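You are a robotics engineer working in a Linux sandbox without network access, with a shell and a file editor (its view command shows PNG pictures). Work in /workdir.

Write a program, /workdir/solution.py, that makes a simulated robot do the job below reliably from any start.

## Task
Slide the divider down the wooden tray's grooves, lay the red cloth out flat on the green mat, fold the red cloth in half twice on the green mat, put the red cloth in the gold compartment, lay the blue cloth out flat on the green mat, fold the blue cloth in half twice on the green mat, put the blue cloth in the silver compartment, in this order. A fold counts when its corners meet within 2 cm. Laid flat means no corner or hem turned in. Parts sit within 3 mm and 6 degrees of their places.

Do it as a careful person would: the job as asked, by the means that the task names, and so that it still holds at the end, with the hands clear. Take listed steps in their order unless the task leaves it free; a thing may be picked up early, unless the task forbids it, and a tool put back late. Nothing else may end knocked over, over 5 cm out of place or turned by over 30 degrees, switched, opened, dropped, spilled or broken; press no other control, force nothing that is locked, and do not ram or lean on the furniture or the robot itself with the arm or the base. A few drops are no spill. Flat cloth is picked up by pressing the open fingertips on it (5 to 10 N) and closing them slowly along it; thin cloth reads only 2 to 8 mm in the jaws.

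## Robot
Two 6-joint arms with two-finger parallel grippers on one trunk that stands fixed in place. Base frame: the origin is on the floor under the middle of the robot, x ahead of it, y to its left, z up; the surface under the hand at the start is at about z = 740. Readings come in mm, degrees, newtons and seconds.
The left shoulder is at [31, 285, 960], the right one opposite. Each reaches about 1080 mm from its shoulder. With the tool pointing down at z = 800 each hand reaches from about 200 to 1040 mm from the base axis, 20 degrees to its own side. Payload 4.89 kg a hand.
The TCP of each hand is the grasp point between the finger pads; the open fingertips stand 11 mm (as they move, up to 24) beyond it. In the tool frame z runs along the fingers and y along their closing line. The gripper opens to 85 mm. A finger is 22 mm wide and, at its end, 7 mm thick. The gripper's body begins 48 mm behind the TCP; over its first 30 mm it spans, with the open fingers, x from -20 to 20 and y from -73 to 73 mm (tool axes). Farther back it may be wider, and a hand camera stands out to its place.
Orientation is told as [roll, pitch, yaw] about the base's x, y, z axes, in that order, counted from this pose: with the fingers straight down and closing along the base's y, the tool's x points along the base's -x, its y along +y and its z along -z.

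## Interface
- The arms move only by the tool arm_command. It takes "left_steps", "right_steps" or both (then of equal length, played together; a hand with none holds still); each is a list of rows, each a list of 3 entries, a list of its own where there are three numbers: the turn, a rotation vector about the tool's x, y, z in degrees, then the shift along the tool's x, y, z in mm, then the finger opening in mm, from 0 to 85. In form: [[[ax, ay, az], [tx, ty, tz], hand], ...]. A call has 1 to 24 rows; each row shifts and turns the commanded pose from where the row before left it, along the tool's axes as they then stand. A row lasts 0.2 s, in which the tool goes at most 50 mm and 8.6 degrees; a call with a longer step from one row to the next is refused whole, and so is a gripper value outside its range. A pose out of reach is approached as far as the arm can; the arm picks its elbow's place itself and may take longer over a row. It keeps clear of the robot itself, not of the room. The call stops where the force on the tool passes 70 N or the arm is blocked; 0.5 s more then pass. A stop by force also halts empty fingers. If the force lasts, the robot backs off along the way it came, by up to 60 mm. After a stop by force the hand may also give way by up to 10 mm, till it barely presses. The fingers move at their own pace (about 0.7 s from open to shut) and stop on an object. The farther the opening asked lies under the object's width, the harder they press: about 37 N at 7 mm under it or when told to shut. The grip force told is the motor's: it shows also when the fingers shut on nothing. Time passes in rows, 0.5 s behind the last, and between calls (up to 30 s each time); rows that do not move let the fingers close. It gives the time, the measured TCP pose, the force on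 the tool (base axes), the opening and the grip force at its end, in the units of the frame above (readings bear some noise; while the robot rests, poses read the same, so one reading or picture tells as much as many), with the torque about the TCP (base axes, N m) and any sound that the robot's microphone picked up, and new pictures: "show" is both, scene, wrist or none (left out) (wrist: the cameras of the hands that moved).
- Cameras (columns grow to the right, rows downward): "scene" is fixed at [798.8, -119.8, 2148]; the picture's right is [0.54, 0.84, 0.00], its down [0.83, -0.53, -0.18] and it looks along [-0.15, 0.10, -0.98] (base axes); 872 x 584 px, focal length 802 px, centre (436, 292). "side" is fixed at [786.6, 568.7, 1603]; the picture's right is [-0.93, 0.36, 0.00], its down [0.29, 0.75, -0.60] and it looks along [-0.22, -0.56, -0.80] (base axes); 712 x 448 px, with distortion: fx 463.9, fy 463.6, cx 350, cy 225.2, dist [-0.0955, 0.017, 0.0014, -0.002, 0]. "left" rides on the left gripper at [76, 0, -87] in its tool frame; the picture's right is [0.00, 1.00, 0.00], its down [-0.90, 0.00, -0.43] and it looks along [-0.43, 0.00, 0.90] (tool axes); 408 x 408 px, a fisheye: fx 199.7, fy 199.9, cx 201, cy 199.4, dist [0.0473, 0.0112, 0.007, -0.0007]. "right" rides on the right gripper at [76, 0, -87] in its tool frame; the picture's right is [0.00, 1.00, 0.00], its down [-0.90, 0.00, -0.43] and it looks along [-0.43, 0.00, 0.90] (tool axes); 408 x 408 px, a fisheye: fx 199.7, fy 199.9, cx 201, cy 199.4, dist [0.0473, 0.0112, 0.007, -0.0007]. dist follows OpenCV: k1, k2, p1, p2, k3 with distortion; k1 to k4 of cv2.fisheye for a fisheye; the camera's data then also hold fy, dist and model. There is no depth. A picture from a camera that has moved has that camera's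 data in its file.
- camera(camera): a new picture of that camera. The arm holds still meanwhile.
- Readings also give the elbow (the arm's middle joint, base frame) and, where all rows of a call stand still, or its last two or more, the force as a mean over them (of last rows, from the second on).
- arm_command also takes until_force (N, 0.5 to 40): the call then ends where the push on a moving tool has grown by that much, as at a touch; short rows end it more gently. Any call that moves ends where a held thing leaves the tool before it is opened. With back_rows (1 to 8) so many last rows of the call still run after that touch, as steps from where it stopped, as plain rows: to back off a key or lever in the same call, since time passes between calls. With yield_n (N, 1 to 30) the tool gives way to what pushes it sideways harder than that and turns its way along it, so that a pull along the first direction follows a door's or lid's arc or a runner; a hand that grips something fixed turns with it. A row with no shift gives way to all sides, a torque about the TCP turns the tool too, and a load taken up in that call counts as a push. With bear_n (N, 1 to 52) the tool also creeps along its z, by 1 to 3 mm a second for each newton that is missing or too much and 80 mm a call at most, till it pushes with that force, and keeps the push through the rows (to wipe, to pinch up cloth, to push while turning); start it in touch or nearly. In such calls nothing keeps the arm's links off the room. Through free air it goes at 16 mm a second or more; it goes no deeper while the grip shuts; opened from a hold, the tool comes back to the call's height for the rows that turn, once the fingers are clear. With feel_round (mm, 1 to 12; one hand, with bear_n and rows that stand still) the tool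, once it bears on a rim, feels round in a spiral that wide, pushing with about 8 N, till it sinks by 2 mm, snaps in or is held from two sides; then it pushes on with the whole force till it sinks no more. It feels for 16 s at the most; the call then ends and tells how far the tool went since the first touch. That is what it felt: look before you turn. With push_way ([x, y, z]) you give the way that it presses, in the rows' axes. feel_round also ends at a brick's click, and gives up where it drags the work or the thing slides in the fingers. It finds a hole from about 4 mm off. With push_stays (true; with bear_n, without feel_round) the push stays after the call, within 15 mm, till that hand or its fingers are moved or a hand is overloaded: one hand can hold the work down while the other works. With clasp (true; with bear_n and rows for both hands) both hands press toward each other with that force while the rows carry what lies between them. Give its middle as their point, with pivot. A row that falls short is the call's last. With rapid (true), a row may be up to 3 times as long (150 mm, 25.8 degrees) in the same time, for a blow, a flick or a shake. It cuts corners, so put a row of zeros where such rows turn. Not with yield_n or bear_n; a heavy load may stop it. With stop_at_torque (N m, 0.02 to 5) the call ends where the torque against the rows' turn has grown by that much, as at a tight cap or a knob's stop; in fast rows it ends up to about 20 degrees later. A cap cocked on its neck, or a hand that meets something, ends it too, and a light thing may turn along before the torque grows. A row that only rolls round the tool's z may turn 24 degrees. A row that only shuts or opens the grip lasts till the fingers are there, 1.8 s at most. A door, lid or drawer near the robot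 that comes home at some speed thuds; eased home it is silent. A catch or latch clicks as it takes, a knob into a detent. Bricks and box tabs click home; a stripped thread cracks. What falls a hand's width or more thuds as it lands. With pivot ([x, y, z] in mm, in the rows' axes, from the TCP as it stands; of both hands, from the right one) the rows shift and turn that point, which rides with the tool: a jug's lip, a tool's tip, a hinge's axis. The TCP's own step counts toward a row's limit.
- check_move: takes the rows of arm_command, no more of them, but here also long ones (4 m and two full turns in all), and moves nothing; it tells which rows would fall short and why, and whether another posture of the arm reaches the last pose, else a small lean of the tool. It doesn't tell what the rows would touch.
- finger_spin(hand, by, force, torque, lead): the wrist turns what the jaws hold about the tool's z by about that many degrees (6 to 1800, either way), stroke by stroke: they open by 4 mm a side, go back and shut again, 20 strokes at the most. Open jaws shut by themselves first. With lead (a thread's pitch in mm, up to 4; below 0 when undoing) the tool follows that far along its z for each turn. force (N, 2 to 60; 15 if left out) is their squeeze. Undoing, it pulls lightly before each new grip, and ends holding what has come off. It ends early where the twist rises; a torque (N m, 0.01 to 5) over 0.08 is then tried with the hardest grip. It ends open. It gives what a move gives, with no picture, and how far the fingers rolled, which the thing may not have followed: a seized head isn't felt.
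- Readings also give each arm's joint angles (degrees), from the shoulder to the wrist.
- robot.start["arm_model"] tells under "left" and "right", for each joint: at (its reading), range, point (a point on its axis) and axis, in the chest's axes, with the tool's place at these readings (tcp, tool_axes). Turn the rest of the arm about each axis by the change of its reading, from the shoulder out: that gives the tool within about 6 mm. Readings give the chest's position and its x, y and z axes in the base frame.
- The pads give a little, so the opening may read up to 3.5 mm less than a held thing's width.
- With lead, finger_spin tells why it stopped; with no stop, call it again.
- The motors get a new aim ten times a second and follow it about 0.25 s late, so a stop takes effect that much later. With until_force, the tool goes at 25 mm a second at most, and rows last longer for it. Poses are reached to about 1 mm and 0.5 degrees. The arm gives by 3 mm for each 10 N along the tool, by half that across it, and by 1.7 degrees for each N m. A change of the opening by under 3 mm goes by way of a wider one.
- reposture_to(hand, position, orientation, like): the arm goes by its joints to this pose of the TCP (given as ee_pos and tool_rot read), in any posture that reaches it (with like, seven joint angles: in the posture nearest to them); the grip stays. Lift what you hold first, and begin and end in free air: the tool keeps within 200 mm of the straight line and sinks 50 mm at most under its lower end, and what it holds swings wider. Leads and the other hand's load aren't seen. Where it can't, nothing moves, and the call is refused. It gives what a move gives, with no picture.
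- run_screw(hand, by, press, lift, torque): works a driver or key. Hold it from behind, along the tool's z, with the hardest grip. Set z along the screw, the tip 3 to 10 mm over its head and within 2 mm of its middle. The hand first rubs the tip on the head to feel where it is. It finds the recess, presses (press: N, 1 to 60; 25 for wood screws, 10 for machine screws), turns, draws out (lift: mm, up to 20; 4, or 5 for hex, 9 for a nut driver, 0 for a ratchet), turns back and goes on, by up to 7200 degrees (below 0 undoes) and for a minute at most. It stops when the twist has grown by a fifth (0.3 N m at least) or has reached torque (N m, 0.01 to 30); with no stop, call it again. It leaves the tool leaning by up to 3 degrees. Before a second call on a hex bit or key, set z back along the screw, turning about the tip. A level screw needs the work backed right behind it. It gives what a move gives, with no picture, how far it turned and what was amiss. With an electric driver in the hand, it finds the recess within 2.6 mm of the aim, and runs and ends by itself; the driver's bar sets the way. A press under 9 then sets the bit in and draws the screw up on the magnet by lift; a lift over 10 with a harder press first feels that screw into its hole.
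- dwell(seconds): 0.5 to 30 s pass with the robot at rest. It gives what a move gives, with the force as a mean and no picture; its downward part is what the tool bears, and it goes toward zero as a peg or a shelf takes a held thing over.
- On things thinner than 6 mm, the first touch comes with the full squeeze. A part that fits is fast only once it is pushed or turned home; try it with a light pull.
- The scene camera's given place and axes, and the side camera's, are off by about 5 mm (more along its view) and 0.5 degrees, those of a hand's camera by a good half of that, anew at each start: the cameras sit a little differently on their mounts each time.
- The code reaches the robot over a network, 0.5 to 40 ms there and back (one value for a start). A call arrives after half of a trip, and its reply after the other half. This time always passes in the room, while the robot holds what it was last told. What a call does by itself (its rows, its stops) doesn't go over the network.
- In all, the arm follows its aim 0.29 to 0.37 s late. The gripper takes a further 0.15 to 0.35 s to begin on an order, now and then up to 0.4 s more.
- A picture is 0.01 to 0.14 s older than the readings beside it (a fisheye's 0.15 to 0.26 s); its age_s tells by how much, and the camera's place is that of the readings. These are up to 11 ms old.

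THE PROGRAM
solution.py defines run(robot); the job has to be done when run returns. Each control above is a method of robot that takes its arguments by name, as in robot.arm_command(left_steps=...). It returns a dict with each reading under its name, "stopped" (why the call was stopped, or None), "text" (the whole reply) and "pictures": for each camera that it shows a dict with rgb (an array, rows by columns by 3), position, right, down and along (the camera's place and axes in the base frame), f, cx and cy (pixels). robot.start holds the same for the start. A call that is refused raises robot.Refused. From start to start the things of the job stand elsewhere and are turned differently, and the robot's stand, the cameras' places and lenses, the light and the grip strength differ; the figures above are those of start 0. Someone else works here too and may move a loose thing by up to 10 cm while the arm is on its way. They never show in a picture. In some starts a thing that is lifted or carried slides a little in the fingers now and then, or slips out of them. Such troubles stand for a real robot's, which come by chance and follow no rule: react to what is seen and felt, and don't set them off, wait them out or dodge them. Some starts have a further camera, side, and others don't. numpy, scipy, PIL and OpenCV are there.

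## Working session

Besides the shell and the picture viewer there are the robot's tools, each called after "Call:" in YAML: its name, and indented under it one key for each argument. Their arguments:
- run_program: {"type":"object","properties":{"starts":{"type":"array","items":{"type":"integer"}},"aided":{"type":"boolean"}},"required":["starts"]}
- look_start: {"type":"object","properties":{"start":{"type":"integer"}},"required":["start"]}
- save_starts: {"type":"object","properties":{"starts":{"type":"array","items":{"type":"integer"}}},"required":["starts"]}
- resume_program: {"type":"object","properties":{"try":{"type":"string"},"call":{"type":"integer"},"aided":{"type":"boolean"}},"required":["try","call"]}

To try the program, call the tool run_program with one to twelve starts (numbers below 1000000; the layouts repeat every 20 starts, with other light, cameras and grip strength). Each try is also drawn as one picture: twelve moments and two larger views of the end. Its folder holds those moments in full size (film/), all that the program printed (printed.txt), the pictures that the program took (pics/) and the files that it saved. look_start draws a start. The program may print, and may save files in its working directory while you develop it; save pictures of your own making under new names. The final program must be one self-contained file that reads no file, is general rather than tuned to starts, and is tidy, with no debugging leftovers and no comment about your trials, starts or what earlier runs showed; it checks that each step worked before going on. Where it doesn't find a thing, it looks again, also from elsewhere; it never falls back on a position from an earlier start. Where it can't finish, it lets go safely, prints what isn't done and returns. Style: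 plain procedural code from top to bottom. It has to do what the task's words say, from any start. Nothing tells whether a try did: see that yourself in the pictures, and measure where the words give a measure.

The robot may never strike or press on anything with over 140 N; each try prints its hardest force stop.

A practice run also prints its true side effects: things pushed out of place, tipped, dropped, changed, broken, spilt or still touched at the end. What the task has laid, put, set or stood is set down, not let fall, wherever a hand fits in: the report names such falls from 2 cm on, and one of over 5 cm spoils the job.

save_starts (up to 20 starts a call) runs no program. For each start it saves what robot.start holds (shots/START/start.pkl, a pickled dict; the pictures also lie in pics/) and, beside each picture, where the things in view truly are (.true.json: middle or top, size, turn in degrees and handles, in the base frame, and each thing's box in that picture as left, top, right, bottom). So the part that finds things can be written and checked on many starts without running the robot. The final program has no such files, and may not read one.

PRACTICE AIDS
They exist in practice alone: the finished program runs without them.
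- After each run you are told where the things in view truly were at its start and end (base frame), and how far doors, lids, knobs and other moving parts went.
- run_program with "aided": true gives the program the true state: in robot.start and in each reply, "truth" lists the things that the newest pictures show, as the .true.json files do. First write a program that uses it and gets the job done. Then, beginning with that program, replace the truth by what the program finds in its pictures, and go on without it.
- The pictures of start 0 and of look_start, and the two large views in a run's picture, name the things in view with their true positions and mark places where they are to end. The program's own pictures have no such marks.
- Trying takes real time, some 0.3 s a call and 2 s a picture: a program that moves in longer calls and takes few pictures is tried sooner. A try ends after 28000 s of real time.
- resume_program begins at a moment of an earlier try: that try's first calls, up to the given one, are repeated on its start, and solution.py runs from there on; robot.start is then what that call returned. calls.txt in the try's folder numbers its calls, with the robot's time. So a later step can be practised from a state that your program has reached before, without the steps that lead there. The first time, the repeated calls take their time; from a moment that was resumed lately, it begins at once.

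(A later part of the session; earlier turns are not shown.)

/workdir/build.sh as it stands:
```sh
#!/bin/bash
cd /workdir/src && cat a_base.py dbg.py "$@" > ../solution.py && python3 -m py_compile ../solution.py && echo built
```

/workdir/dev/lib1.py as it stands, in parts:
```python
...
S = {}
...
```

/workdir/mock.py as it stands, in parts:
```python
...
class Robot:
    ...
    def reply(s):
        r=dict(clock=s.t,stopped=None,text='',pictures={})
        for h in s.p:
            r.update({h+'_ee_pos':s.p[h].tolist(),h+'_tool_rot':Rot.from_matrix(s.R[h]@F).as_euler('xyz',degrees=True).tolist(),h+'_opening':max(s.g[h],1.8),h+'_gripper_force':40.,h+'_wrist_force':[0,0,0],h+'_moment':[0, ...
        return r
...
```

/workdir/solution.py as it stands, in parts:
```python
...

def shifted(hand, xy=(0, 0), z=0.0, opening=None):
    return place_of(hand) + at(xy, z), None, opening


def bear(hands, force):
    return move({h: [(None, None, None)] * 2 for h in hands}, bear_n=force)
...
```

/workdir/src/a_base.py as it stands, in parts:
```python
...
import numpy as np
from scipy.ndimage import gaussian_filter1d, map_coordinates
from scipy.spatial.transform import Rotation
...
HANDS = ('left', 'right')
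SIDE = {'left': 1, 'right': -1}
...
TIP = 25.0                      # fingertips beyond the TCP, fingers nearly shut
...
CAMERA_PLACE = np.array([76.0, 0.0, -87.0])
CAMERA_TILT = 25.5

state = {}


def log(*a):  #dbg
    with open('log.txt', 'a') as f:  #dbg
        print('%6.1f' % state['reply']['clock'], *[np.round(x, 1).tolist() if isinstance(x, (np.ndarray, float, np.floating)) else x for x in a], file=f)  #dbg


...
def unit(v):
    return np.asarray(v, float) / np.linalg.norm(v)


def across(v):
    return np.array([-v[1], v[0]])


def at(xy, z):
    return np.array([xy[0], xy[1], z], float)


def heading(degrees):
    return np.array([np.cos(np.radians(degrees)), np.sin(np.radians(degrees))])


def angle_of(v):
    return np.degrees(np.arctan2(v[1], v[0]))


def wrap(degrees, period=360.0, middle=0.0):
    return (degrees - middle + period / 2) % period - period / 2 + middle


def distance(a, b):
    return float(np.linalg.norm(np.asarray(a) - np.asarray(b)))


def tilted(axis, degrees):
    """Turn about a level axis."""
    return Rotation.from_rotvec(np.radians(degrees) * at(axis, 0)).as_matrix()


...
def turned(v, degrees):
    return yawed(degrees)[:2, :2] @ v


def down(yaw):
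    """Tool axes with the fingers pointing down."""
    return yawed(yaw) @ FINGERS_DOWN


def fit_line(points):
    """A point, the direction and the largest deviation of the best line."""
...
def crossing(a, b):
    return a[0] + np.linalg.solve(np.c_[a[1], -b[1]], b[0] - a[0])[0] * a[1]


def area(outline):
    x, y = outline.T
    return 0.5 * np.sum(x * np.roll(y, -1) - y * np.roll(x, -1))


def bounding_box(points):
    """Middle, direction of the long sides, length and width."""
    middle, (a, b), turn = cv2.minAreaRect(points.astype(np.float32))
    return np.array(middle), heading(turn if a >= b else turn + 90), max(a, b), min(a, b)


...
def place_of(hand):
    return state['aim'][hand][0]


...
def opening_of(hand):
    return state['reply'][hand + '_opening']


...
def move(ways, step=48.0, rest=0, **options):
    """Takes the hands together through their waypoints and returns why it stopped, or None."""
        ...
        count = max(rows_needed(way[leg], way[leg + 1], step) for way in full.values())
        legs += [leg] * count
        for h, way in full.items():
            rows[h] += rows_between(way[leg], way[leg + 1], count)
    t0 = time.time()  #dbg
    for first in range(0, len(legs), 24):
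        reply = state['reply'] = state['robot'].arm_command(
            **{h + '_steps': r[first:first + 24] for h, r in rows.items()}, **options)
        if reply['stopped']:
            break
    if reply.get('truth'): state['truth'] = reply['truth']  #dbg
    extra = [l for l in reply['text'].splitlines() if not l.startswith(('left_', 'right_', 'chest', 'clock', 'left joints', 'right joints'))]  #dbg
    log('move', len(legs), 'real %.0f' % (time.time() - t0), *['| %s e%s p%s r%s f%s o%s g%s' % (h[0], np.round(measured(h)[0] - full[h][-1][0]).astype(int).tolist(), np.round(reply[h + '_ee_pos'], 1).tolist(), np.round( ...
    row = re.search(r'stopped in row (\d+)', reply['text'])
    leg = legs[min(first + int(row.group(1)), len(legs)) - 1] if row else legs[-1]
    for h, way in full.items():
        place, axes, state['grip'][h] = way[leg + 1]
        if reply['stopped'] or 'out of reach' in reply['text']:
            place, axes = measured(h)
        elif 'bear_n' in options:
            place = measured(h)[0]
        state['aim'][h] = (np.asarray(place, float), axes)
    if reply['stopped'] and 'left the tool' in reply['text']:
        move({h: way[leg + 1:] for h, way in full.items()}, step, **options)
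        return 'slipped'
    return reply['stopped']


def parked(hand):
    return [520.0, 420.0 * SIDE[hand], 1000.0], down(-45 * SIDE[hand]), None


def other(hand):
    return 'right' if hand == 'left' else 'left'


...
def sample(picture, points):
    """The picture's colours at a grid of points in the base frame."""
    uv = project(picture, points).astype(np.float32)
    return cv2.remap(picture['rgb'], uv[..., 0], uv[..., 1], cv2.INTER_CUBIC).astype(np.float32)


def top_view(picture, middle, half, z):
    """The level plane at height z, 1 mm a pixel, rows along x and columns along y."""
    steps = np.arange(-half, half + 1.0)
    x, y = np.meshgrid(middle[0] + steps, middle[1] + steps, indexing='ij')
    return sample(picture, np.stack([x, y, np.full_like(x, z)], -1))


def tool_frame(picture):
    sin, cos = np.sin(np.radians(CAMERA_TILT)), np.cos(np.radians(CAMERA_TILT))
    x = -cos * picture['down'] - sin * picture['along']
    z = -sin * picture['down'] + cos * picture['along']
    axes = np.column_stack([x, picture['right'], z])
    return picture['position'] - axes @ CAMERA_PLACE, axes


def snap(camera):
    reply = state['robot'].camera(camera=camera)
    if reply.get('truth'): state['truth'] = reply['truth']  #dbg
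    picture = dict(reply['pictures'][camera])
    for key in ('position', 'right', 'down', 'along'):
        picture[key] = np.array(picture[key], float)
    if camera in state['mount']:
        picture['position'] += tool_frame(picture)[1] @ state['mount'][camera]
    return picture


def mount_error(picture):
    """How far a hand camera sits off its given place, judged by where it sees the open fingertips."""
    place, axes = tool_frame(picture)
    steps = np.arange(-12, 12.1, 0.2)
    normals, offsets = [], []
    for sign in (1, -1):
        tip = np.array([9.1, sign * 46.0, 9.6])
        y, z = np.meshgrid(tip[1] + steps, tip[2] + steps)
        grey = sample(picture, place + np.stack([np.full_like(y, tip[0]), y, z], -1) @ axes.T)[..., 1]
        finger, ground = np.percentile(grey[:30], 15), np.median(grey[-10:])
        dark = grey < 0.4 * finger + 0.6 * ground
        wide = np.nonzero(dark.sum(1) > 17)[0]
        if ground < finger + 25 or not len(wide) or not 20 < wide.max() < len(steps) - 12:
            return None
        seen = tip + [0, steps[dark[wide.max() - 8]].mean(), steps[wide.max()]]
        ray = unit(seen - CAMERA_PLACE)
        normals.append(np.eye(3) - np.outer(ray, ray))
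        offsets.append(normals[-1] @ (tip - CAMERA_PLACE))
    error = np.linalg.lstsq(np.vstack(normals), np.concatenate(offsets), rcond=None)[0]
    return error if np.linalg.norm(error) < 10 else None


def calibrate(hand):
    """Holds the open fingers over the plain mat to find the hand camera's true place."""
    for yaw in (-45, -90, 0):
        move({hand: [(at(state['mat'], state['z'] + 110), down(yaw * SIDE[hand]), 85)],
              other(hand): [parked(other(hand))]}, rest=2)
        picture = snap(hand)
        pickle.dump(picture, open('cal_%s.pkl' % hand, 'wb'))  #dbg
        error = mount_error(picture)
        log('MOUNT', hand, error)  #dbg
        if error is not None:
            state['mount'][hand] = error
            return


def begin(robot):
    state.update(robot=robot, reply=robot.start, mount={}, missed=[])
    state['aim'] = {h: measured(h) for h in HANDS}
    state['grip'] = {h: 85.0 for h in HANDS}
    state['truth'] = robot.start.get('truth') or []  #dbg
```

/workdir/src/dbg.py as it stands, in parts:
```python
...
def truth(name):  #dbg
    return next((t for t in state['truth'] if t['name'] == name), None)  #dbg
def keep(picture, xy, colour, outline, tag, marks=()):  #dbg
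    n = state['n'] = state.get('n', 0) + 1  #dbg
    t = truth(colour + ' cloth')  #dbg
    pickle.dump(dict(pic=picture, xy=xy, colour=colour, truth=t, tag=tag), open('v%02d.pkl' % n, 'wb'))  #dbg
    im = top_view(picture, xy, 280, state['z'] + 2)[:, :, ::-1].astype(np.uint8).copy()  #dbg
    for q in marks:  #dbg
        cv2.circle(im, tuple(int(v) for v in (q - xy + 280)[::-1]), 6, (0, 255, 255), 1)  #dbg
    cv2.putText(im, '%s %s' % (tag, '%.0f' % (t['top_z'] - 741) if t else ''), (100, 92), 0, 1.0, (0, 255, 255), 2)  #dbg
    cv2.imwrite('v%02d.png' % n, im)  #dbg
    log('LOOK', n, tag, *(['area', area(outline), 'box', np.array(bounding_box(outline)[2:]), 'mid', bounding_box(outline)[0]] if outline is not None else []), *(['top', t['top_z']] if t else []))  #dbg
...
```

View /workdir/pics/b.png

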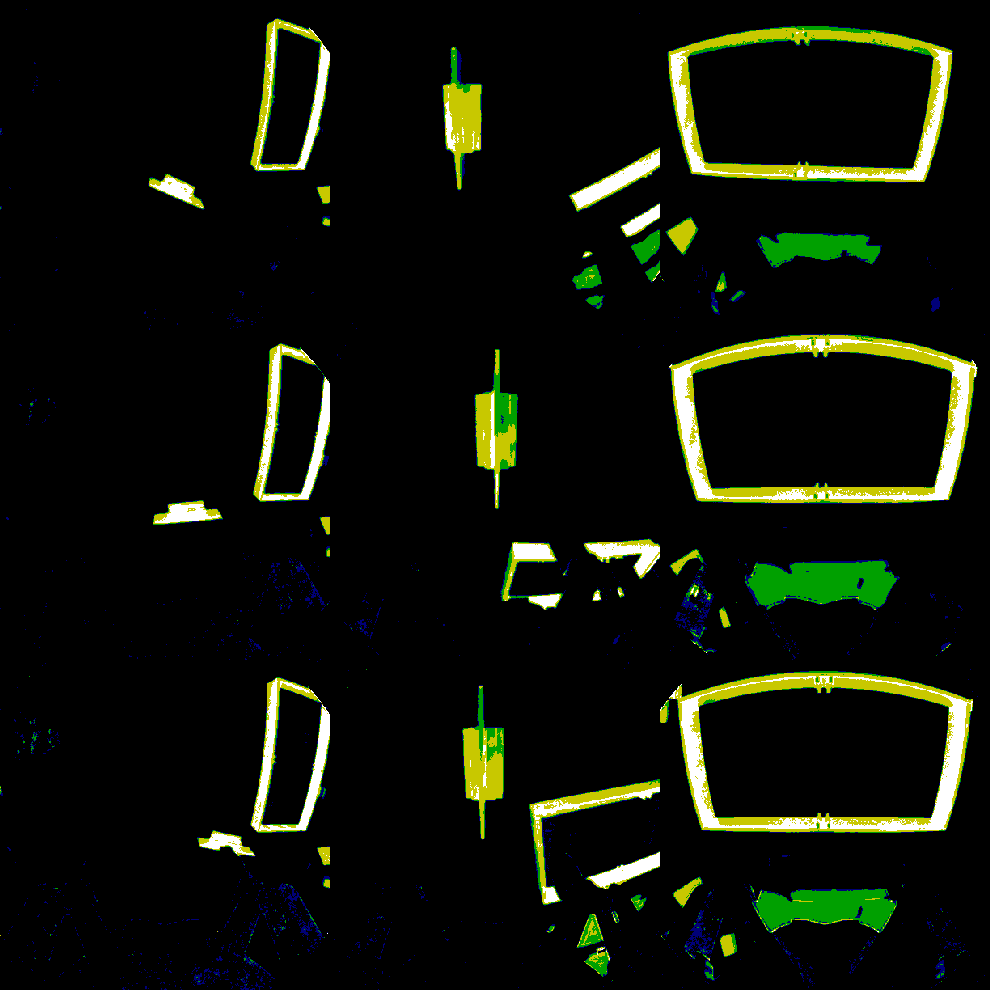

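```bash
cd /workdir/src; python3 - <<'E'
s=open('a_base.py').read()
s=s.replace("""        return 'slipped'
    return reply['stopped']
""","""        return 'slipped'
    return reply['stopped'] or ('out of reach' if 'out of reach' in reply['text'] else None)
""")
s=s.replace("""        if reply['stopped']:
            break
""","""        if reply['stopped'] or 'out of reach' in reply['text']:
            break
""")
s=s.replace("""def parked(hand):""","""def shifted(hand, xy=(0, 0), z=0.0, opening=None):
    return place_of(hand) + at(xy, z), None, opening


def parked(hand):""")
s=s.replace("""    if camera in state['mount']:
        picture['position'] +=""","""    pixels = picture['rgb'].reshape(-1, 3).astype(np.float32)
    bright = pixels.max(1)
    pale = pixels[(bright > 80) & (bright < 250) & (bright - pixels.min(1) < 0.22 * bright)]
    white = np.median(pale, 0) if len(pale) > 500 else np.ones(3)
    picture['balance'] = (white.mean() / white).astype(np.float32)
    if camera in state['mount']:
        picture['position'] +=""")
s=s.replace("""def top_view(picture, middle, half, z):
    \"\"\"The level plane at height z, 1 mm a pixel, rows along x and columns along y.\"\"\"
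    steps = np.arange(-half, half + 1.0)
    x, y = np.meshgrid(middle[0] + steps, middle[1] + steps, indexing='ij')
    return sample(picture, np.stack([x, y, np.full_like(x, z)], -1))
""","""def plane_view(picture, middle, way, along, aside, height):
    \"\"\"A level plane this high over the mat, with rows along way and columns across it.\"\"\"
    xy = middle + along[:, None, None] * way + aside[None, :, None] * across(way)
    return sample(picture, np.dstack([xy, np.full(xy.shape[:2], state['z'] + height)]))


def top_view(picture, middle, half, height):
    \"\"\"1 mm a pixel, rows along x and columns along y.\"\"\"
    steps = np.arange(-half, half + 1.0)
    return plane_view(picture, middle, heading(0), steps, steps, height)


def outlines(mask, middle, least):
    \"\"\"Outlines of the patches in a top view, anticlockwise in steps of 1 mm.\"\"\"
    mask = cv2.morphologyEx(mask.astype(np.uint8), cv2.MORPH_OPEN, np.ones((3, 3), np.uint8))
    found = []
    for contour in cv2.findContours(mask, cv2.RETR_EXTERNAL, cv2.CHAIN_APPROX_NONE)[0]:
        if cv2.contourArea(contour) < least:
            continue
        points = contour[:, 0, ::-1] - len(mask) // 2 + np.asarray(middle, float)
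        points = gaussian_filter1d(points if area(points) > 0 else points[::-1], 1.2, axis=0, mode='wrap')
        points = np.vstack([points, points[:1]])
        run = np.r_[0, np.cumsum(np.linalg.norm(np.diff(points, axis=0), axis=1))]
        steps = np.arange(0, run[-1])
        found.append(np.c_[np.interp(steps, run, points[:, 0]), np.interp(steps, run, points[:, 1])])
    return found


def coloured(picture, view, colour):
    \"\"\"Where a view shows this colour.\"\"\"
    r, g, b = cv2.split(cv2.GaussianBlur(view, (0, 0), 0.8) * picture['balance'])
    total = r + g + b + 25
    if colour == 'red':
        return (r - np.maximum(g, b) > 0.13 * total) & (g - b < 0.04 * total)
    if colour == 'blue':
        return (b - g > 0.035 * total) & (b - r > 0.11 * total)
    if colour == 'green':
        return (g - b > 0.015 * total) & (g - r > 0.07 * total)
    return np.minimum(r - b, 4 * np.minimum(g - b, r - g)) > 0.06 * total
""")
s=s.replace("from scipy.ndimage import gaussian_filter1d, map_coordinates","from scipy.ndimage import gaussian_filter1d")
s=s.replace("""def begin(robot):
    state.update(robot=robot, reply=robot.start, mount={}, missed=[])""","""def begin(robot):
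    state.update(robot=robot, reply=robot.start, z=TABLE, mount={}, missed=[])""")
s=s.replace("""CAMERA_TILT = 25.5
""","""CAMERA_TILT = 25.5
TABLE = 740.0                   # until it has been felt
AHEAD = np.array([650.0, 0.0])
""")
s=s.replace("""def mount_error(picture):""","""def view_from(hand, xy, height, yaw=0.0):
    move({hand: [(at(xy, state['z'] + height), down(yaw), 85)], other(hand): [parked(other(hand))]}, rest=2)
    return snap(hand)


def search(finder, *what):
    \"\"\"Looks over the table from one place after another until the finder has an answer.\"\"\"
    for hand, y in (('left', 0), ('right', -200), ('left', 250), ('scene', 0)):
        if hand == 'scene':
            move({h: [parked(h)] for h in HANDS})
        picture = snap(hand) if hand == 'scene' else view_from(hand, AHEAD + [0, y], 350)
        found = finder(picture, *what)
        save(picture, 'search_' + finder.__name__)  #dbg
        log('SEARCH', finder.__name__, hand, y, found if found is None or len(found) < 5 else found.mean(0))  #dbg
        if found is not None:
            return found
    return None


def mount_error(picture):""")
s=s.replace("""        move({hand: [(at(state['mat'], state['z'] + 110), down(yaw * SIDE[hand]), 85)],
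              other(hand): [parked(other(hand))]}, rest=2)
        picture = snap(hand)
        pickle.dump(picture, open('cal_%s.pkl' % hand, 'wb'))  #dbg
        error = mount_error(picture)
""","""        error = mount_error(view_from(hand, state['mat'], 110, yaw * SIDE[hand]))
""")
s=s.replace("*[np.round(x, 1).tolist() if isinstance(x, (np.ndarray, float, np.floating)) else x for x in a]","*[short(x) for x in a]")
open('a_base.py','w').write(s)
d=open('dbg.py').read()
d=d.replace("top_view(picture, xy, 280, state['z'] + 2)","top_view(picture, xy, 280, 2)")
d+='''def short(x):  #dbg
    if isinstance(x, (tuple, list)): return [short(y) for y in x]  #dbg
    return np.round(x, 3 if np.abs(x).max() <= 1 else 1).tolist() if isinstance(x, (np.ndarray, float, np.floating)) else x  #dbg
def save(picture, tag):  #dbg
    n = state['s'] = state.get('s', 0) + 1  #dbg
    pickle.dump(dict(pic=picture, z=state['z'], truth=state['truth']), open('s%02d_%s.pkl' % (n, tag), 'wb'))  #dbg
'''
open('dbg.py','w').write(d)
E
cat > c_tray.py <<'E'


# ---------------------------------------------------------------- mat, tray and divider

TRAY = (348.0, 176.0)
RIM, FLOOR, WALL = 39.0, 4.0, 6.0
DIVIDER = (163.0, 5.0, 46.0)
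DIVIDER_TOP = 49.0              # as it stands in its block


def mat_in(picture):
    patches = outlines(coloured(picture, top_view(picture, AHEAD, 550, 0), 'green'), AHEAD, 60000)
    return bounding_box(max(patches, key=area))[0] if patches else None


def feel_mat():
    """Touches the mat with the shut fingers to learn its height."""
    hand = 'left'
    move({hand: [(at(state['mat'], state['z'] + TIP + 40), None, 0)]}, rest=2)
    if move({hand: [shifted(hand, z=-70)]}, step=4, until_force=3):
        state['z'] = place_of(hand)[2] - TIP + 0.3 * state['reply'][hand + '_wrist_force'][2]
    log('MAT Z', state['z'])  #dbg
    move({hand: [shifted(hand, z=90)]})


def tray_in(picture):
    """Middle and long direction of the wooden frame that fits the tray best."""
    wood = coloured(picture, top_view(picture, AHEAD, 600, RIM / 2), 'wood').astype(np.float32)
    wood = cv2.resize(wood[:-1, :-1], (300, 300), interpolation=cv2.INTER_AREA)
    grid = np.dstack(np.meshgrid(*[np.arange(-220, 221, 4)] * 2, indexing='ij'))
    best, best_score = None, 0.4
    for turn in range(-90, 90, 3):
        way = heading(turn)
        out = np.maximum(np.abs(grid @ way) - TRAY[0] / 2, np.abs(grid @ across(way)) - TRAY[1] / 2) + WALL / 2
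        frame, beside = np.abs(out) < 5, np.abs(np.abs(out) - 30) < 5
        score = cv2.filter2D(wood, -1, frame / frame.sum() - beside / beside.sum(), borderType=cv2.BORDER_CONSTANT)
        if score.max() > best_score:
            cell = np.array(np.unravel_index(score.argmax(), score.shape))
            best, best_score = (AHEAD + 4 * cell - 598, way), score.max()
    log('TRAY SCORE', best_score)  #dbg
    return best


def wood_edge(picture, middle, outward, stations, reach, height):
    """The straight line at which wood ends, sought at stations along an edge through middle; or None."""
    steps = np.arange(-reach, reach, 0.25)
    view = plane_view(picture, middle, across(outward), stations, -steps, height)
    wood = coloured(picture, view, 'wood')
    change = np.linalg.norm(gaussian_filter1d(view, 2, axis=1, order=1), axis=2)
    points = []
    for station, is_wood, steep in zip(stations, wood, change):
        ends = np.nonzero(is_wood[:-1] & ~is_wood[1:])[0]
        ends = [end for end in ends if 6 < end < len(steps) - 8 and is_wood[end - 6:end].all()]
        if ends:
            k = ends[0] - 6 + np.argmax(steep[ends[0] - 6:ends[0] + 7])
            points.append(middle + station * across(outward) + steps[k] * outward)
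    points = np.array(points)
    for limit in (6, 3, 1.5, 0.8):
        if len(points) < 0.3 * len(stations):
            return None
        x, y, x0, y0 = cv2.fitLine(points.astype(np.float32), cv2.DIST_L1, 0, 0.01, 0.01).ravel()
        points = points[np.abs((points - [x0, y0]) @ across([x, y])) < limit]
    return fit_line(points) if len(points) > 1 else None


def measure_tray(picture, middle, way):
    """The tray's exact middle and direction from its rim, seen from above; or None."""
    for reach in (20, 6):
        lines = []
        for k in range(4):
            outward, half = turned(way, 90 * k), TRAY[1 - k % 2] / 2 - 12
            lines.append(wood_edge(picture, middle + outward * TRAY[k % 2] / 2, outward,
                                   np.arange(-half, half, 1.5), reach, RIM))
        if any(line is None for line in lines):
            return None
        a, b, c, d = [crossing(lines[k - 1], lines[k]) for k in range(4)]
        middle, way = crossing((a, c - a), (b, d - b)), unit(a + b - c - d)
    size = np.array([distance(a + b, c + d), distance(a + d, b + c)]) / 2
    log('TRAY', middle, angle_of(way), size)  #dbg
    return (middle, way) if np.abs(size / TRAY - 1).max() < 0.04 else None


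def read_labels(picture, middle, way):
    """1 if the gold compartment lies along way, -1 if against it, else None. GOLD is the stouter word."""
    slenderness = []
    for sign in (1, -1):
        grey = plane_view(picture, middle + sign * way * TRAY[0] / 4, way,
                          np.arange(-55.0, 55), np.arange(-66.0, 66), FLOOR)[..., 1]
        ink = np.argwhere(grey < 0.68 * cv2.dilate(cv2.blur(grey, (5, 5)), np.ones((21, 21))))
        if len(ink) < 150:
            return None
        extent = np.diff(np.percentile(ink, [2, 98], axis=0), axis=0)
        slenderness.append(extent.max() / extent.min())
    log('LABELS', slenderness)  #dbg
    return None if max(slenderness) < 1.12 * min(slenderness) else 1 if slenderness[0] < slenderness[1] else -1


def hand_yaw(way):
    """Yaw at which the left hand's fingers close across way."""
    return wrap(angle_of(way), 180, -80)


def locate_tray():
    """Finds the tray and keeps it with its direction from the gold to the silver compartment."""
    for height in (150, 190, 130):
        rough = search(tray_in)
        if rough is None:
            return False
        yaw = hand_yaw(across(rough[1]))
        picture = view_from('left', rough[0] + heading(yaw) * 50, height, yaw)
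        save(picture, 'tray')  #dbg
        tray = measure_tray(picture, *rough)
        gold = tray and read_labels(picture, *tray)
        if gold:
            state['tray'] = (tray[0], -gold * tray[1])
            return True
    return False


def divider_in(picture, around=AHEAD, half=550):
    """Rough middle and direction of the divider's top edge, or None."""
    view = top_view(picture, around, half, DIVIDER_TOP)
    best, darkest = None, np.inf
    for outline in outlines(coloured(picture, view, 'wood'), around, 500):
        hull = cv2.convexHull(outline.astype(np.float32))[:, 0].astype(float)
        spans = np.linalg.norm(hull[:, None] - hull, axis=2)
        a, b = hull[list(np.unravel_index(spans.argmax(), spans.shape))]
        if abs(spans.max() - DIVIDER[0]) > 30 or area(outline) > 12000:
            continue
        inside = cv2.fillPoly(np.zeros(view.shape[:2], np.uint8), [np.int32(outline - around + half)[:, ::-1]], 1)
        grey = np.percentile(view[inside > 0, 1], 20) + distance((a + b) / 2, around) / 20
        if grey < darkest:
            best, darkest = ((a + b) / 2, unit(a - b)), grey
    return best


def measure_divider(picture, middle, way, stations, height):
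    """Middle and direction of the divider's top edge, seen end-on from over the end that lies against way."""
    sides = [wood_edge(picture, middle, sign * across(way), -sign * stations, 14, height) for sign in (1, -1)]
    if any(side is None for side in sides):
        return None
    way = unit(sum(side[1] * np.sign(side[1] @ way) for side in sides))
    a, b = [crossing(side, (middle, across(way))) for side in sides]
    middle = (a + b) / 2
    end = wood_edge(picture, middle - way * DIVIDER[0] / 2, -way, np.linspace(-1.2, 1.2, 7), 25, height)
    log('BAR', 'width', distance(a, b), 'end', end and end[0])  #dbg
    if end is None or not 3 < distance(a, b) < 12:
        return None
    return middle + way * ((end[0] - middle) @ way + DIVIDER[0] / 2), way


ENDS = np.r_[-76:-50, 50:76].astype(float)


def pick_divider():
    """Takes the standing divider by the middle of its top edge."""
    hand, aim = 'left', None
    for _ in range(8):
        aim = aim or search(divider_in)
        if aim is None:
            return False
        yaw = hand_yaw(aim[1])
        picture = view_from(hand, aim[0], DIVIDER_TOP + 60, yaw)
        save(picture, 'divider')  #dbg
        seen = measure_divider(picture, aim[0], heading(yaw), ENDS, DIVIDER_TOP)
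        log('DIVIDER', seen and seen[0], seen and angle_of(seen[1]), *[(t['centre'], t['yaw']) for t in [truth('dark divider')] if t])  #dbg
        if seen is None or distance(seen[0], aim[0]) > 2.5 or abs(seen[1] @ across(aim[1])) > 0.03:
            aim = seen or divider_in(picture, aim[0], 200)
            continue
        grasp = at(seen[0], state['z'] + DIVIDER_TOP)
        move({hand: [(grasp + [0, 0, 35], down(hand_yaw(seen[1])), 30)]})
        if not move({hand: [(grasp, None, None)]}, step=5, rest=2, until_force=8):
            move({hand: [(None, None, 10), (None, None, 0)]}, rest=2)
            if 1 < opening_of(hand) < 8:
                move({hand: [shifted(hand, z=20)]}, step=8)
                move({hand: [shifted(hand, z=35)]})
                if opening_of(hand) > 1:
                    return True
        move({hand: [(None, None, 30), shifted(hand, z=90)]})
        aim = None
    return False


def divider_pose(point, offset, height, yaw, pitch=0.0):
    """Waypoint that brings a point of the held divider, given in the tool frame, to offset and height."""
    axes = tilted(across(heading(yaw)), -pitch) @ down(yaw)
    return at(offset, state['z'] + height) - axes @ point, axes, None


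def insert_divider():
    """Sets the held divider's near corner between the walls, levels it and slides it down to the floor."""
    hand = 'left'
    for _ in range(4):
        middle, way = state['tray']
        yaw = hand_yaw(across(way))
        move({hand: [(at(middle - way * 25, state['z'] + RIM + DIVIDER[2] + 22), down(yaw), None)]}, step=35, rest=3)
        picture = snap(hand)
        save(picture, 'hover')  #dbg
        tray = measure_tray(picture, middle, way)
        log('HELD', opening_of(hand), *[(t['centre'], t['yaw'], t['tilt']) for t in [truth('dark divider'), truth('wooden cloth tray')] if t])  #dbg
        if opening_of(hand) < 1:
            return False
        if tray is None:
            rough = tray_in(picture)
            if rough is not None:
                state['tray'] = (rough[0], rough[1] * np.sign(rough[1] @ way))
            continue
        state['tray'] = middle, way = tray
        yaw = hand_yaw(across(way))
        along = heading(yaw)
        corner = np.array([DIVIDER[0] / 2, 0, DIVIDER[2] - 7])
        wall = middle - along * (TRAY[1] / 2 - WALL)
        move({hand: [divider_pose(corner, wall + along * 4, RIM + 12, yaw, 5)]}, step=20, rest=1)
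        if not move({hand: [divider_pose(corner, wall + along * 4, RIM, yaw, 5)]}, step=4, rest=1, until_force=5):
            move({hand: [divider_pose(corner, wall - along * 1.0, RIM, yaw, 5)]}, step=2, rest=1)
            level = [divider_pose(corner, wall - along * 1.5, RIM, yaw, pitch) for pitch in (4, 3, 2, 1, 0)]
            if not move({hand: level}, rest=1, until_force=6):
                move({hand: [divider_pose(corner, wall - along * 1.0, FLOOR + 7 - 6, yaw)]}, step=4, until_force=12)
        depth = place_of(hand)[2] - DIVIDER[2] - state['z'] - FLOOR
        log('DEPTH', depth)  #dbg
        if depth < 3:
            move({hand: [(None, None, 30)]}, rest=1)
            move({hand: [shifted(hand, z=60)]}, step=20)
            return True
        move({hand: [(at(place_of(hand), state['z'] + RIM + DIVIDER[2] + 22), None, None)]}, step=15)
    return False
E
cat > e10.py <<'E'


def run(robot):
    begin(robot)
    try:
        state['mat'] = search(mat_in)
        for h in HANDS[::-1]:
            calibrate(h)
        feel_mat()
        log('LOCATED', locate_tray(), state.get('tray'))
        if pick_divider():
            log('INSERTED', insert_divider())
        middle, way = state['tray']
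        picture = view_from('left', middle, 120, hand_yaw(across(way)))
        save(picture, 'final')
        measure_tray(picture, middle, way)
        log('FINAL', measure_divider(picture, middle, heading(hand_yaw(across(way))), np.arange(-60., 60), 50))
    except Exception:
        log(traceback.format_exc())
E
cd ..; ./build.sh c_tray.py e10.py
cat > T.py <<'E'
import pickle,glob,numpy as np,cv2
import solution as S
S.state.update(z=741.0,reply={'clock':0},missed=[],mat=np.array([614.,15.]),mount={},truth=[])
S.log=lambda *a: print(*[S.short(x) for x in a])
class R:
    def camera(s,camera): return dict(pictures={camera:s.p})
S.state['robot']=R()
def arr(p,e=None):
    S.state['robot'].p=p; q=S.snap('x')
    if e is not None: q['position']=q['position']+S.tool_frame(q)[1]@e
    return q
def load(f):
    d=pickle.load(open(f,'rb')); d['pic']=arr(d['pic'])
    if 'colour' in d:
        o=S.outlines(S.coloured(d['pic'],S.top_view(d['pic'],d['xy'],280,2),d['colour']),d['xy'],3000)
        d['o']=min(o,key=lambda o:S.distance(o.mean(0),d['xy'])) if o else None
    return d
E
cat > /tmp/q.py <<'E'
from T import *
import time,json
for st in (0,2,4):
    D=pickle.load(open(f'runs/004_start{st}/D.pkl','rb'))
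    e=S.mount_error(arr(D['L1']))
    j=json.load(open(glob.glob(f'shots/{st}/pics/*scene.true.json')[0])); j=j if isinstance(j,list) else j['things']
    print('TRUE',[(t['centre'],t['yaw']) for t in j if t['name']=='dark divider'])
    p=arr(D['L0'],e); t=time.time()
    tr=S.tray_in(p); dv=S.divider_in(p); S.log(S.mat_in(p),tr,dv,time.time()-t)
    for k in('T0',):
        p=arr(D[k],e); m=S.measure_tray(p,*tr); print(S.read_labels(p,*m))
    p=arr(D['D1'],e); w=S.unit(p['along'][:2]); d2=S.divider_in(p,dv[0],200); S.log(d2)
    m=S.measure_divider(p,d2[0],d2[1]*np.sign(d2[1]@w),S.ENDS,49); S.log(m and m[0],m and S.angle_of(m[1]))
S.log=lambda *a:None
for st in range(20):
    p=arr(pickle.load(open(f'shots/{st}/start.pkl','rb'))['pictures']['scene'])
    print(st,S.short([S.mat_in(p),S.tray_in(p),S.divider_in(p)]))
E
PYTHONPATH=. python3 /tmp/q.py
```

```text
builtTraceback (most recent call last):
  File "/tmp/q.py", line 1, in <module>
    from T import *
  File "/workdir/T.py", line 1, in <module>
    import pickle,glob,numpy as np,cv2
ModuleNotFoundError: No module named 'cv2'
```

```bash
cd /workdir; python3 /tmp/q.py
```

```text
TRUE [([853.0, 51.0, 767.0], -119.0)]
TRAY SCORE 0.949999988079071
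[612.5, 13.0] [[616.0, 330.0], [1.0, 0.0]] [[838.8, 51.3], [-0.57, -0.822]] 1.7
TRAY [614.0, 328.5] 0.118 [345.2, 174.4]
LABELS [5.3, 4.2]
-1
[[851.3, 49.8], [-0.485, -0.874]]
BAR width 9.7 end [811.8, -18.5]
[850.9, 52.9] 61.3
TRUE [([830.0, 71.0, 767.0], -85.0)]
TRAY SCORE 0.8769999742507935
[612.5, 15.0] [[616.0, 334.0], [1.0, 0.0]] [[826.2, 71.0], [0.07, -0.998]] 1.7
TRAY [613.5, 329.4] 0.13 [345.2, 174.3]
LABELS [5.0, 4.2]
-1
[[830.4, 71.0], [0.09, -0.996]]
BAR width 4.8 end [837.3, -8.5]
[830.1, 72.7] 95.1
TRUE [([835.0, 177.0, 767.0], -103.0)]
TRAY SCORE 0.9179999828338623
[614.5, 13.5] [[620.0, 330.0], [1.0, 0.0]] [[821.5, 169.3], [-0.343, -0.939]] 1.6
TRAY [613.7, 329.3] -0.097 [345.0, 174.3]
LABELS [5.0, 4.1]
-1
[[834.3, 176.4], [-0.234, -0.972]]
BAR width 6.9 end [815.3, 99.6]
[834.1, 178.9] 76.7
0 [[604.5, 23.5], [[608.0, 346.0], [1.0, 0.0]], None]
1 [[621.7, 26.0], [[624.0, 342.0], [1.0, 0.0]], [[846.2, 88.9], [0.298, -0.955]]]
2 [[612.4, 10.4], [[616.0, 330.0], [1.0, 0.0]], [[831.6, 68.5], [0.078, -0.997]]]
3 [[616.6, 2.0], [[616.0, 322.0], [1.0, 0.0]], [[828.7, 85.8], [0.627, -0.779]]]
4 [[627.0, 13.0], [[624.0, 338.0], [1.0, 0.0]], [[840.3, 174.0], [-0.316, -0.949]]]
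5 [[598.0, 15.4], [[600.0, 338.0], [1.0, 0.0]], [[838.5, 131.0], [-0.448, -0.894]]]
6 [[617.6, 9.0], [[620.0, 326.0], [1.0, 0.0]], [[839.9, -8.9], [0.26, -0.966]]]
7 [[618.8, 10.9], [[620.0, 330.0], [1.0, 0.0]], [[859.5, 136.4], [0.427, -0.904]]]
8 [[609.9, 23.5], [[612.0, 338.0], [1.0, 0.0]], [[855.4, 198.0], [0.424, -0.906]]]
9 [[607.4, 8.4], [[608.0, 326.0], [1.0, 0.0]], [[834.9, 90.4], [-0.125, -0.992]]]
10 [[609.5, 15.8], [[612.0, 338.0], [1.0, 0.0]], [[850.1, 75.0], [-0.25, -0.968]]]
11 [[613.2, 10.1], [[616.0, 330.0], [1.0, 0.0]], [[825.1, 21.9], [0.083, -0.997]]]
12 [[612.8, 23.0], [[612.0, 342.0], [1.0, 0.0]], [[813.9, 54.9], [0.028, -1.0]]]
13 [[597.5, 11.5], [[600.0, 330.0], [1.0, 0.0]], [[826.1, 22.0], [-0.296, -0.955]]]
14 [[617.3, 9.9], [[616.0, 326.0], [1.0, 0.0]], [[833.3, 85.0], [-0.07, -0.998]]]
15 [[611.0, 16.0], [[612.0, 330.0], [1.0, 0.0]], [[859.6, 155.6], [0.487, -0.873]]]
16 [[620.1, 6.0], [[620.0, 322.0], [1.0, 0.0]], [[862.9, 44.4], [-0.316, -0.949]]]
17 [[622.5, 12.4], [[624.0, 330.0], [1.0, 0.0]], [[868.1, 99.9], [0.494, -0.87]]]
18 [[603.9, 14.6], [[604.0, 330.0], [1.0, 0.0]], [[817.3, 147.6], [-0.196, -0.981]]]
19 [[620.6, 3.4], [[624.0, 322.0], [1.0, 0.0]], [[850.7, 139.6], [-0.327, -0.945]]]
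```

```bash
cd /workdir; cat > /tmp/q.py <<'E'
from T import *
import time,json
ims=[]
for st in (0,2,4):
    D=pickle.load(open(f'runs/004_start{st}/D.pkl','rb'))
    e=S.mount_error(arr(D['L1']))
    j=json.load(open(glob.glob(f'shots/{st}/pics/*scene.true.json')[0])); j=j if isinstance(j,list) else j['things']
    t=[t for t in j if t['name']=='dark divider'][0]; c=np.array(t['centre'][:2]); w=S.heading(t['yaw']+180)
    for k in('D0','D1'):
        p=arr(D[k],e)
        ends=[S.wood_edge(p,c+s*w*81.5,s*w,np.linspace(-1.2,1.2,7),25,49) for s in(-1,1)]
        S.log(st,k,'cam',(p['position'][:2]-c)@w,(p['position'][:2]-c)@S.across(w),[x and (x[0]-c)@w for x in ends])
        im=S.plane_view(p,c,w,np.arange(-95,95,.2),np.arange(-20,20,.2),49)[:,:,::-1].clip(0,255).astype(np.uint8).copy()
        for s in(-81.5,81.5):
            for a in(-2.5,2.5): cv2.circle(im,(int((a+20)*5),int((s+95)*5)),1,(0,255,255),-1)
        ims.append(im)
cv2.imwrite('pics/b.png',np.hstack(ims))
E
python3 /tmp/q.py
```

```text
0 D0 cam 15.9 40.0 [-79.5, 76.2]
0 D1 cam -39.5 39.6 [-81.2, 77.3]
2 D0 cam -3.4 13.6 [-79.2, 77.7]
2 D1 cam -13.7 -4.0 [-79.8, 79.2]
4 D0 cam 13.2 18.1 [-79.7, 79.0]
4 D1 cam -17.7 13.3 [-79.9, 78.5]
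```

View /workdir/pics/b.png

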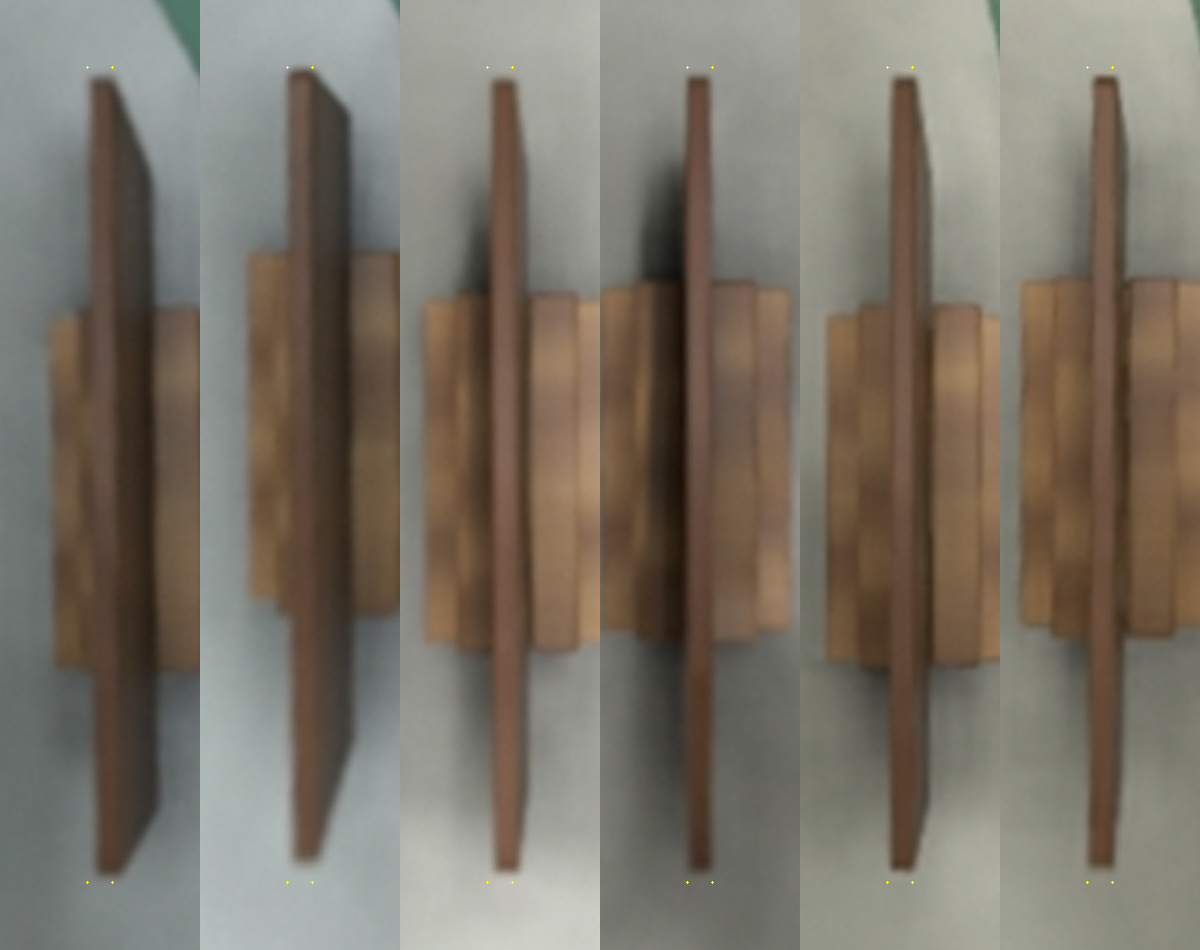

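Call:
run_program:
  starts: [0,1,7]
  aided: true

```text
start 0: the program ran to its end; ended at 59 s after 37 calls; force stops 0; side effects: none; picture: runs/011_start0/film.png
truly, at the start (base frame, mm): dark divider middle [853.0, 51.0, 767.0], turned -119.0 degrees; red cloth middle [553.0, -291.0, 758.0]; green mat top [614.0, 15.0, 741.0], turned -90.0 degrees; gold compartment top [527.0, 330.0, 745.0], turned -90.0 degrees; blue cloth middle [728.0, -291.0, 757.0]; silver compartment top [701.0, 330.0, 745.0], turned -90.0 degrees; wooden cloth tray middle [614.0, 330.0, 760.0], turned -90.0 degrees; scrap tray middle [649.0, -510.0, 751.0], turned -90.0 degrees; knurled filter nut middle [639.0, -660.0, 847.0], turned -90.0 degrees; filter cover middle [639.0, -660.0, 802.0], turned -90.0 degrees; clogged cartridge middle [534.0, -560.0, 763.0], turned -90.0 degrees; purple case middle [589.0, 495.0, 753.0], turned -97.0 degrees; white case middle [679.0, 490.0, 753.0], turned -85.0 degrees; filter leaflet middle [948.0, -660.0, 873.0], turned -90.0 degrees; slotted block middle [853.0, 51.0, 747.0], turned -119.0 degrees
truly, at the end (base frame, mm): dark divider middle [613.0, 331.0, 768.0], turned -90.0 degrees; red cloth middle [553.0, -291.0, 758.0]; green mat top [614.0, 15.0, 741.0], turned -90.0 degrees; gold compartment top [526.0, 331.0, 745.0], turned -90.0 degrees; blue cloth middle [728.0, -291.0, 757.0]; silver compartment top [700.0, 332.0, 745.0], turned -90.0 degrees; wooden cloth tray middle [613.0, 331.0, 760.0], turned -90.0 degrees; purple case middle [589.0, 495.0, 753.0], turned -97.0 degrees; white case middle [679.0, 490.0, 753.0], turned -85.0 degrees; clogged cartridge middle [534.0, -560.0, 763.0], turned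 -90.0 degrees; mailer right side middle [582.0, 580.0, 741.0], turned to 0.0 degrees (shut 90.0, open 0.0); mailer right back ear middle [657.0, 580.0, 741.0], turned to 0.0 degrees (shut 90.0, open 0.0); mailer right front ear middle [506.0, 580.0, 741.0], turned to 0.0 degrees (shut 90.0, open 0.0); scrap tray middle [649.0, -510.0, 751.0], turned -90.0 degrees; knurled filter nut middle [639.0, -660.0, 847.0], turned -90.0 degrees; mailer right lid wing middle [730.0, 590.0, 741.0], turned to 0.0 degrees (shut 90.0, open 0.0)
truly, parts that move: mailer right front ear turns from 90 (shut) to 0 (open) degrees: 0 at the start, 0 to 0 on the way, 0 at the end; mailer right side turns from 90 (shut) to 0 (open) degrees: 0 at the start, 0 to 0 on the way, 0 at the end; mailer right back ear turns from 90 (shut) to 0 (open) degrees: 0 at the start, 0 to 0 on the way, 0 at the end; mailer right lid wing turns from 90 (shut) to 0 (open) degrees: 0 at the start, 0 to 0 on the way, 0 at the end; mailer front wall turns from 90 (shut) to 0 (open) degrees: -0 at the start, -0 to -0 on the way, -0 at the end; mailer wall top turns from 90 (shut) to 0 (open) degrees: -0 at the start, -0 to -0 on the way, -0 at the end

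start 1: the program ran to its end; ended at 54 s after 35 calls; force stops 0; side effects: none; picture: runs/011_start1/film.png
truly, at the start (base frame, mm): dark divider middle [840.0, 78.0, 767.0], turned -72.0 degrees; red cloth middle [553.0, -291.0, 758.0]; green mat top [614.0, 15.0, 741.0], turned -90.0 degrees; gold compartment top [527.0, 330.0, 745.0], turned -90.0 degrees; blue cloth middle [729.0, -291.0, 757.0]; silver compartment top [701.0, 330.0, 745.0], turned -90.0 degrees; scrap tray middle [649.0, -510.0, 751.0], turned -90.0 degrees; wooden cloth tray middle [614.0, 330.0, 760.0], turned -90.0 degrees; clogged cartridge middle [534.0, -560.0, 763.0], turned -90.0 degrees; knurled filter nut middle [639.0, -660.0, 847.0], turned -90.0 degrees; filter cover middle [639.0, -660.0, 802.0], turned -90.0 degrees; purple case middle [589.0, 495.0, 753.0], turned -97.0 degrees; slotted block middle [840.0, 78.0, 747.0], turned -72.0 degrees
truly, at the end (base frame, mm): dark divider middle [612.0, 334.0, 768.0], turned -90.0 degrees; red cloth middle [553.0, -291.0, 758.0]; green mat top [614.0, 15.0, 741.0], turned -90.0 degrees; gold compartment top [525.0, 333.0, 745.0], turned -90.0 degrees; blue cloth middle [729.0, -291.0, 757.0]; silver compartment top [699.0, 333.0, 745.0], turned -90.0 degrees; wooden cloth tray middle [612.0, 333.0, 760.0], turned -90.0 degrees; purple case middle [589.0, 495.0, 753.0], turned -97.0 degrees; white case middle [679.0, 490.0, 753.0], turned -85.0 degrees; clogged cartridge middle [534.0, -560.0, 763.0], turned -90.0 degrees; mailer right side middle [582.0, 580.0, 741.0], turned to 0.0 degrees (shut 90.0, open 0.0); mailer right back ear middle [657.0, 580.0, 741.0], turned to 0.0 degrees (shut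 90.0, open 0.0); mailer right front ear middle [506.0, 580.0, 741.0], turned to 0.0 degrees (shut 90.0, open 0.0); scrap tray middle [649.0, -510.0, 751.0], turned -90.0 degrees; mailer right lid wing middle [730.0, 590.0, 741.0], turned to 0.0 degrees (shut 90.0, open 0.0); knurled filter nut middle [639.0, -660.0, 847.0], turned -90.0 degrees
truly, parts that move: mailer right front ear turns from 90 (shut) to 0 (open) degrees: 0 at the start, 0 to 0 on the way, 0 at the end; mailer right side turns from 90 (shut) to 0 (open) degrees: 0 at the start, 0 to 0 on the way, 0 at the end; mailer right back ear turns from 90 (shut) to 0 (open) degrees: 0 at the start, 0 to 0 on the way, 0 at the end; mailer right lid wing turns from 90 (shut) to 0 (open) degrees: 0 at the start, 0 to 0 on the way, 0 at the end; mailer front wall turns from 90 (shut) to 0 (open) degrees: -0 at the start, -0 to -0 on the way, -0 at the end; mailer wall top turns from 90 (shut) to 0 (open) degrees: -0 at the start, -0 to -0 on the way, -0 at the end

start 7: the program ran to its end; ended at 69 s after 43 calls; force stops 0; side effects: none; picture: runs/011_start7/film.png
truly, at the start (base frame, mm): dark divider middle [860.0, 138.0, 767.0], turned -70.0 degrees; red cloth middle [553.0, -291.0, 758.0]; green mat top [614.0, 15.0, 741.0], turned -90.0 degrees; gold compartment top [527.0, 330.0, 745.0], turned -90.0 degrees; blue cloth middle [728.0, -291.0, 757.0]; silver compartment top [701.0, 330.0, 745.0], turned -90.0 degrees; mailer right front ear middle [506.0, 580.0, 741.0], turned to 0.0 degrees (shut 90.0, open 0.0); mailer inner wall middle [464.0, 695.0, 741.0], turned to -0.0 degrees (shut 90.0, open 0.0); mailer wall top middle [485.0, 695.0, 741.0], turned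 to -0.0 degrees (shut 90.0, open 0.0); mailer front wall middle [507.0, 695.0, 741.0], turned to -0.0 degrees (shut 90.0, open 0.0); mailer right side middle [582.0, 580.0, 741.0], turned to 0.0 degrees (shut 90.0, open 0.0); purple case middle [589.0, 495.0, 753.0], turned -97.0 degrees; mailer middle [582.0, 695.0, 741.0], turned -90.0 degrees; scrap tray middle [649.0, -510.0, 751.0], turned -90.0 degrees; mailer left front ear middle [506.0, 810.0, 741.0], turned to 0.0 degrees (shut 90.0, open 0.0); mailer right back ear middle [657.0, 580.0, 741.0], turned to 0.0 degrees (shut 90.0, open 0.0)
truly, at the end (base frame, mm): dark divider middle [613.0, 332.0, 768.0], turned -90.0 degrees; red cloth middle [553.0, -291.0, 758.0]; green mat top [614.0, 15.0, 741.0], turned -90.0 degrees; gold compartment top [526.0, 332.0, 745.0], turned -90.0 degrees; blue cloth middle [728.0, -291.0, 757.0]; silver compartment top [700.0, 332.0, 745.0], turned -90.0 degrees; wooden cloth tray middle [613.0, 332.0, 760.0], turned -90.0 degrees; purple case middle [589.0, 495.0, 753.0], turned -97.0 degrees; white case middle [679.0, 490.0, 753.0], turned -85.0 degrees; clogged cartridge middle [534.0, -560.0, 763.0], turned -90.0 degrees; mailer right side middle [582.0, 580.0, 741.0], turned to 0.0 degrees (shut 90.0, open 0.0); mailer right back ear middle [657.0, 580.0, 741.0], turned to 0.0 degrees (shut 90.0, open 0.0); mailer right front ear middle [506.0, 580.0, 741.0], turned to 0.0 degrees (shut 90.0, open 0.0); scrap tray middle [649.0, -510.0, 751.0], turned -90.0 degrees; mailer right lid wing middle [730.0, 590.0, 741.0], turned to 0.0 degrees (shut 90.0, open 0.0); knurled filter nut middle [639.0, -660.0, 847.0], turned -90.0 degrees
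truly, parts that move: mailer right front ear turns from 90 (shut) to 0 (open) degrees: 0 at the start, 0 to 0 on the way, 0 at the end; mailer inner wall turns from 90 (shut) to 0 (open) degrees: -0 at the start, -0 to -0 on the way, -0 at the end; mailer wall top turns from 90 (shut) to 0 (open) degrees: -0 at the start, -0 to -0 on the way, -0 at the end; mailer front wall turns from 90 (shut) to 0 (open) degrees: -0 at the start, -0 to -0 on the way, -0 at the end; mailer right side turns from 90 (shut) to 0 (open) degrees: 0 at the start, 0 to 0 on the way, 0 at the end; mailer left front ear turns from 90 (shut) to 0 (open) degrees: 0 at the start, 0 to 0 on the way, 0 at the end; mailer right back ear turns from 90 (shut) to 0 (open) degrees: 0 at the start, 0 to 0 on the way, 0 at the end; mailer right lid wing turns from 90 (shut) to 0 (open) degrees: 0 at the start, 0 to 0 on the way, 0 at the end
```

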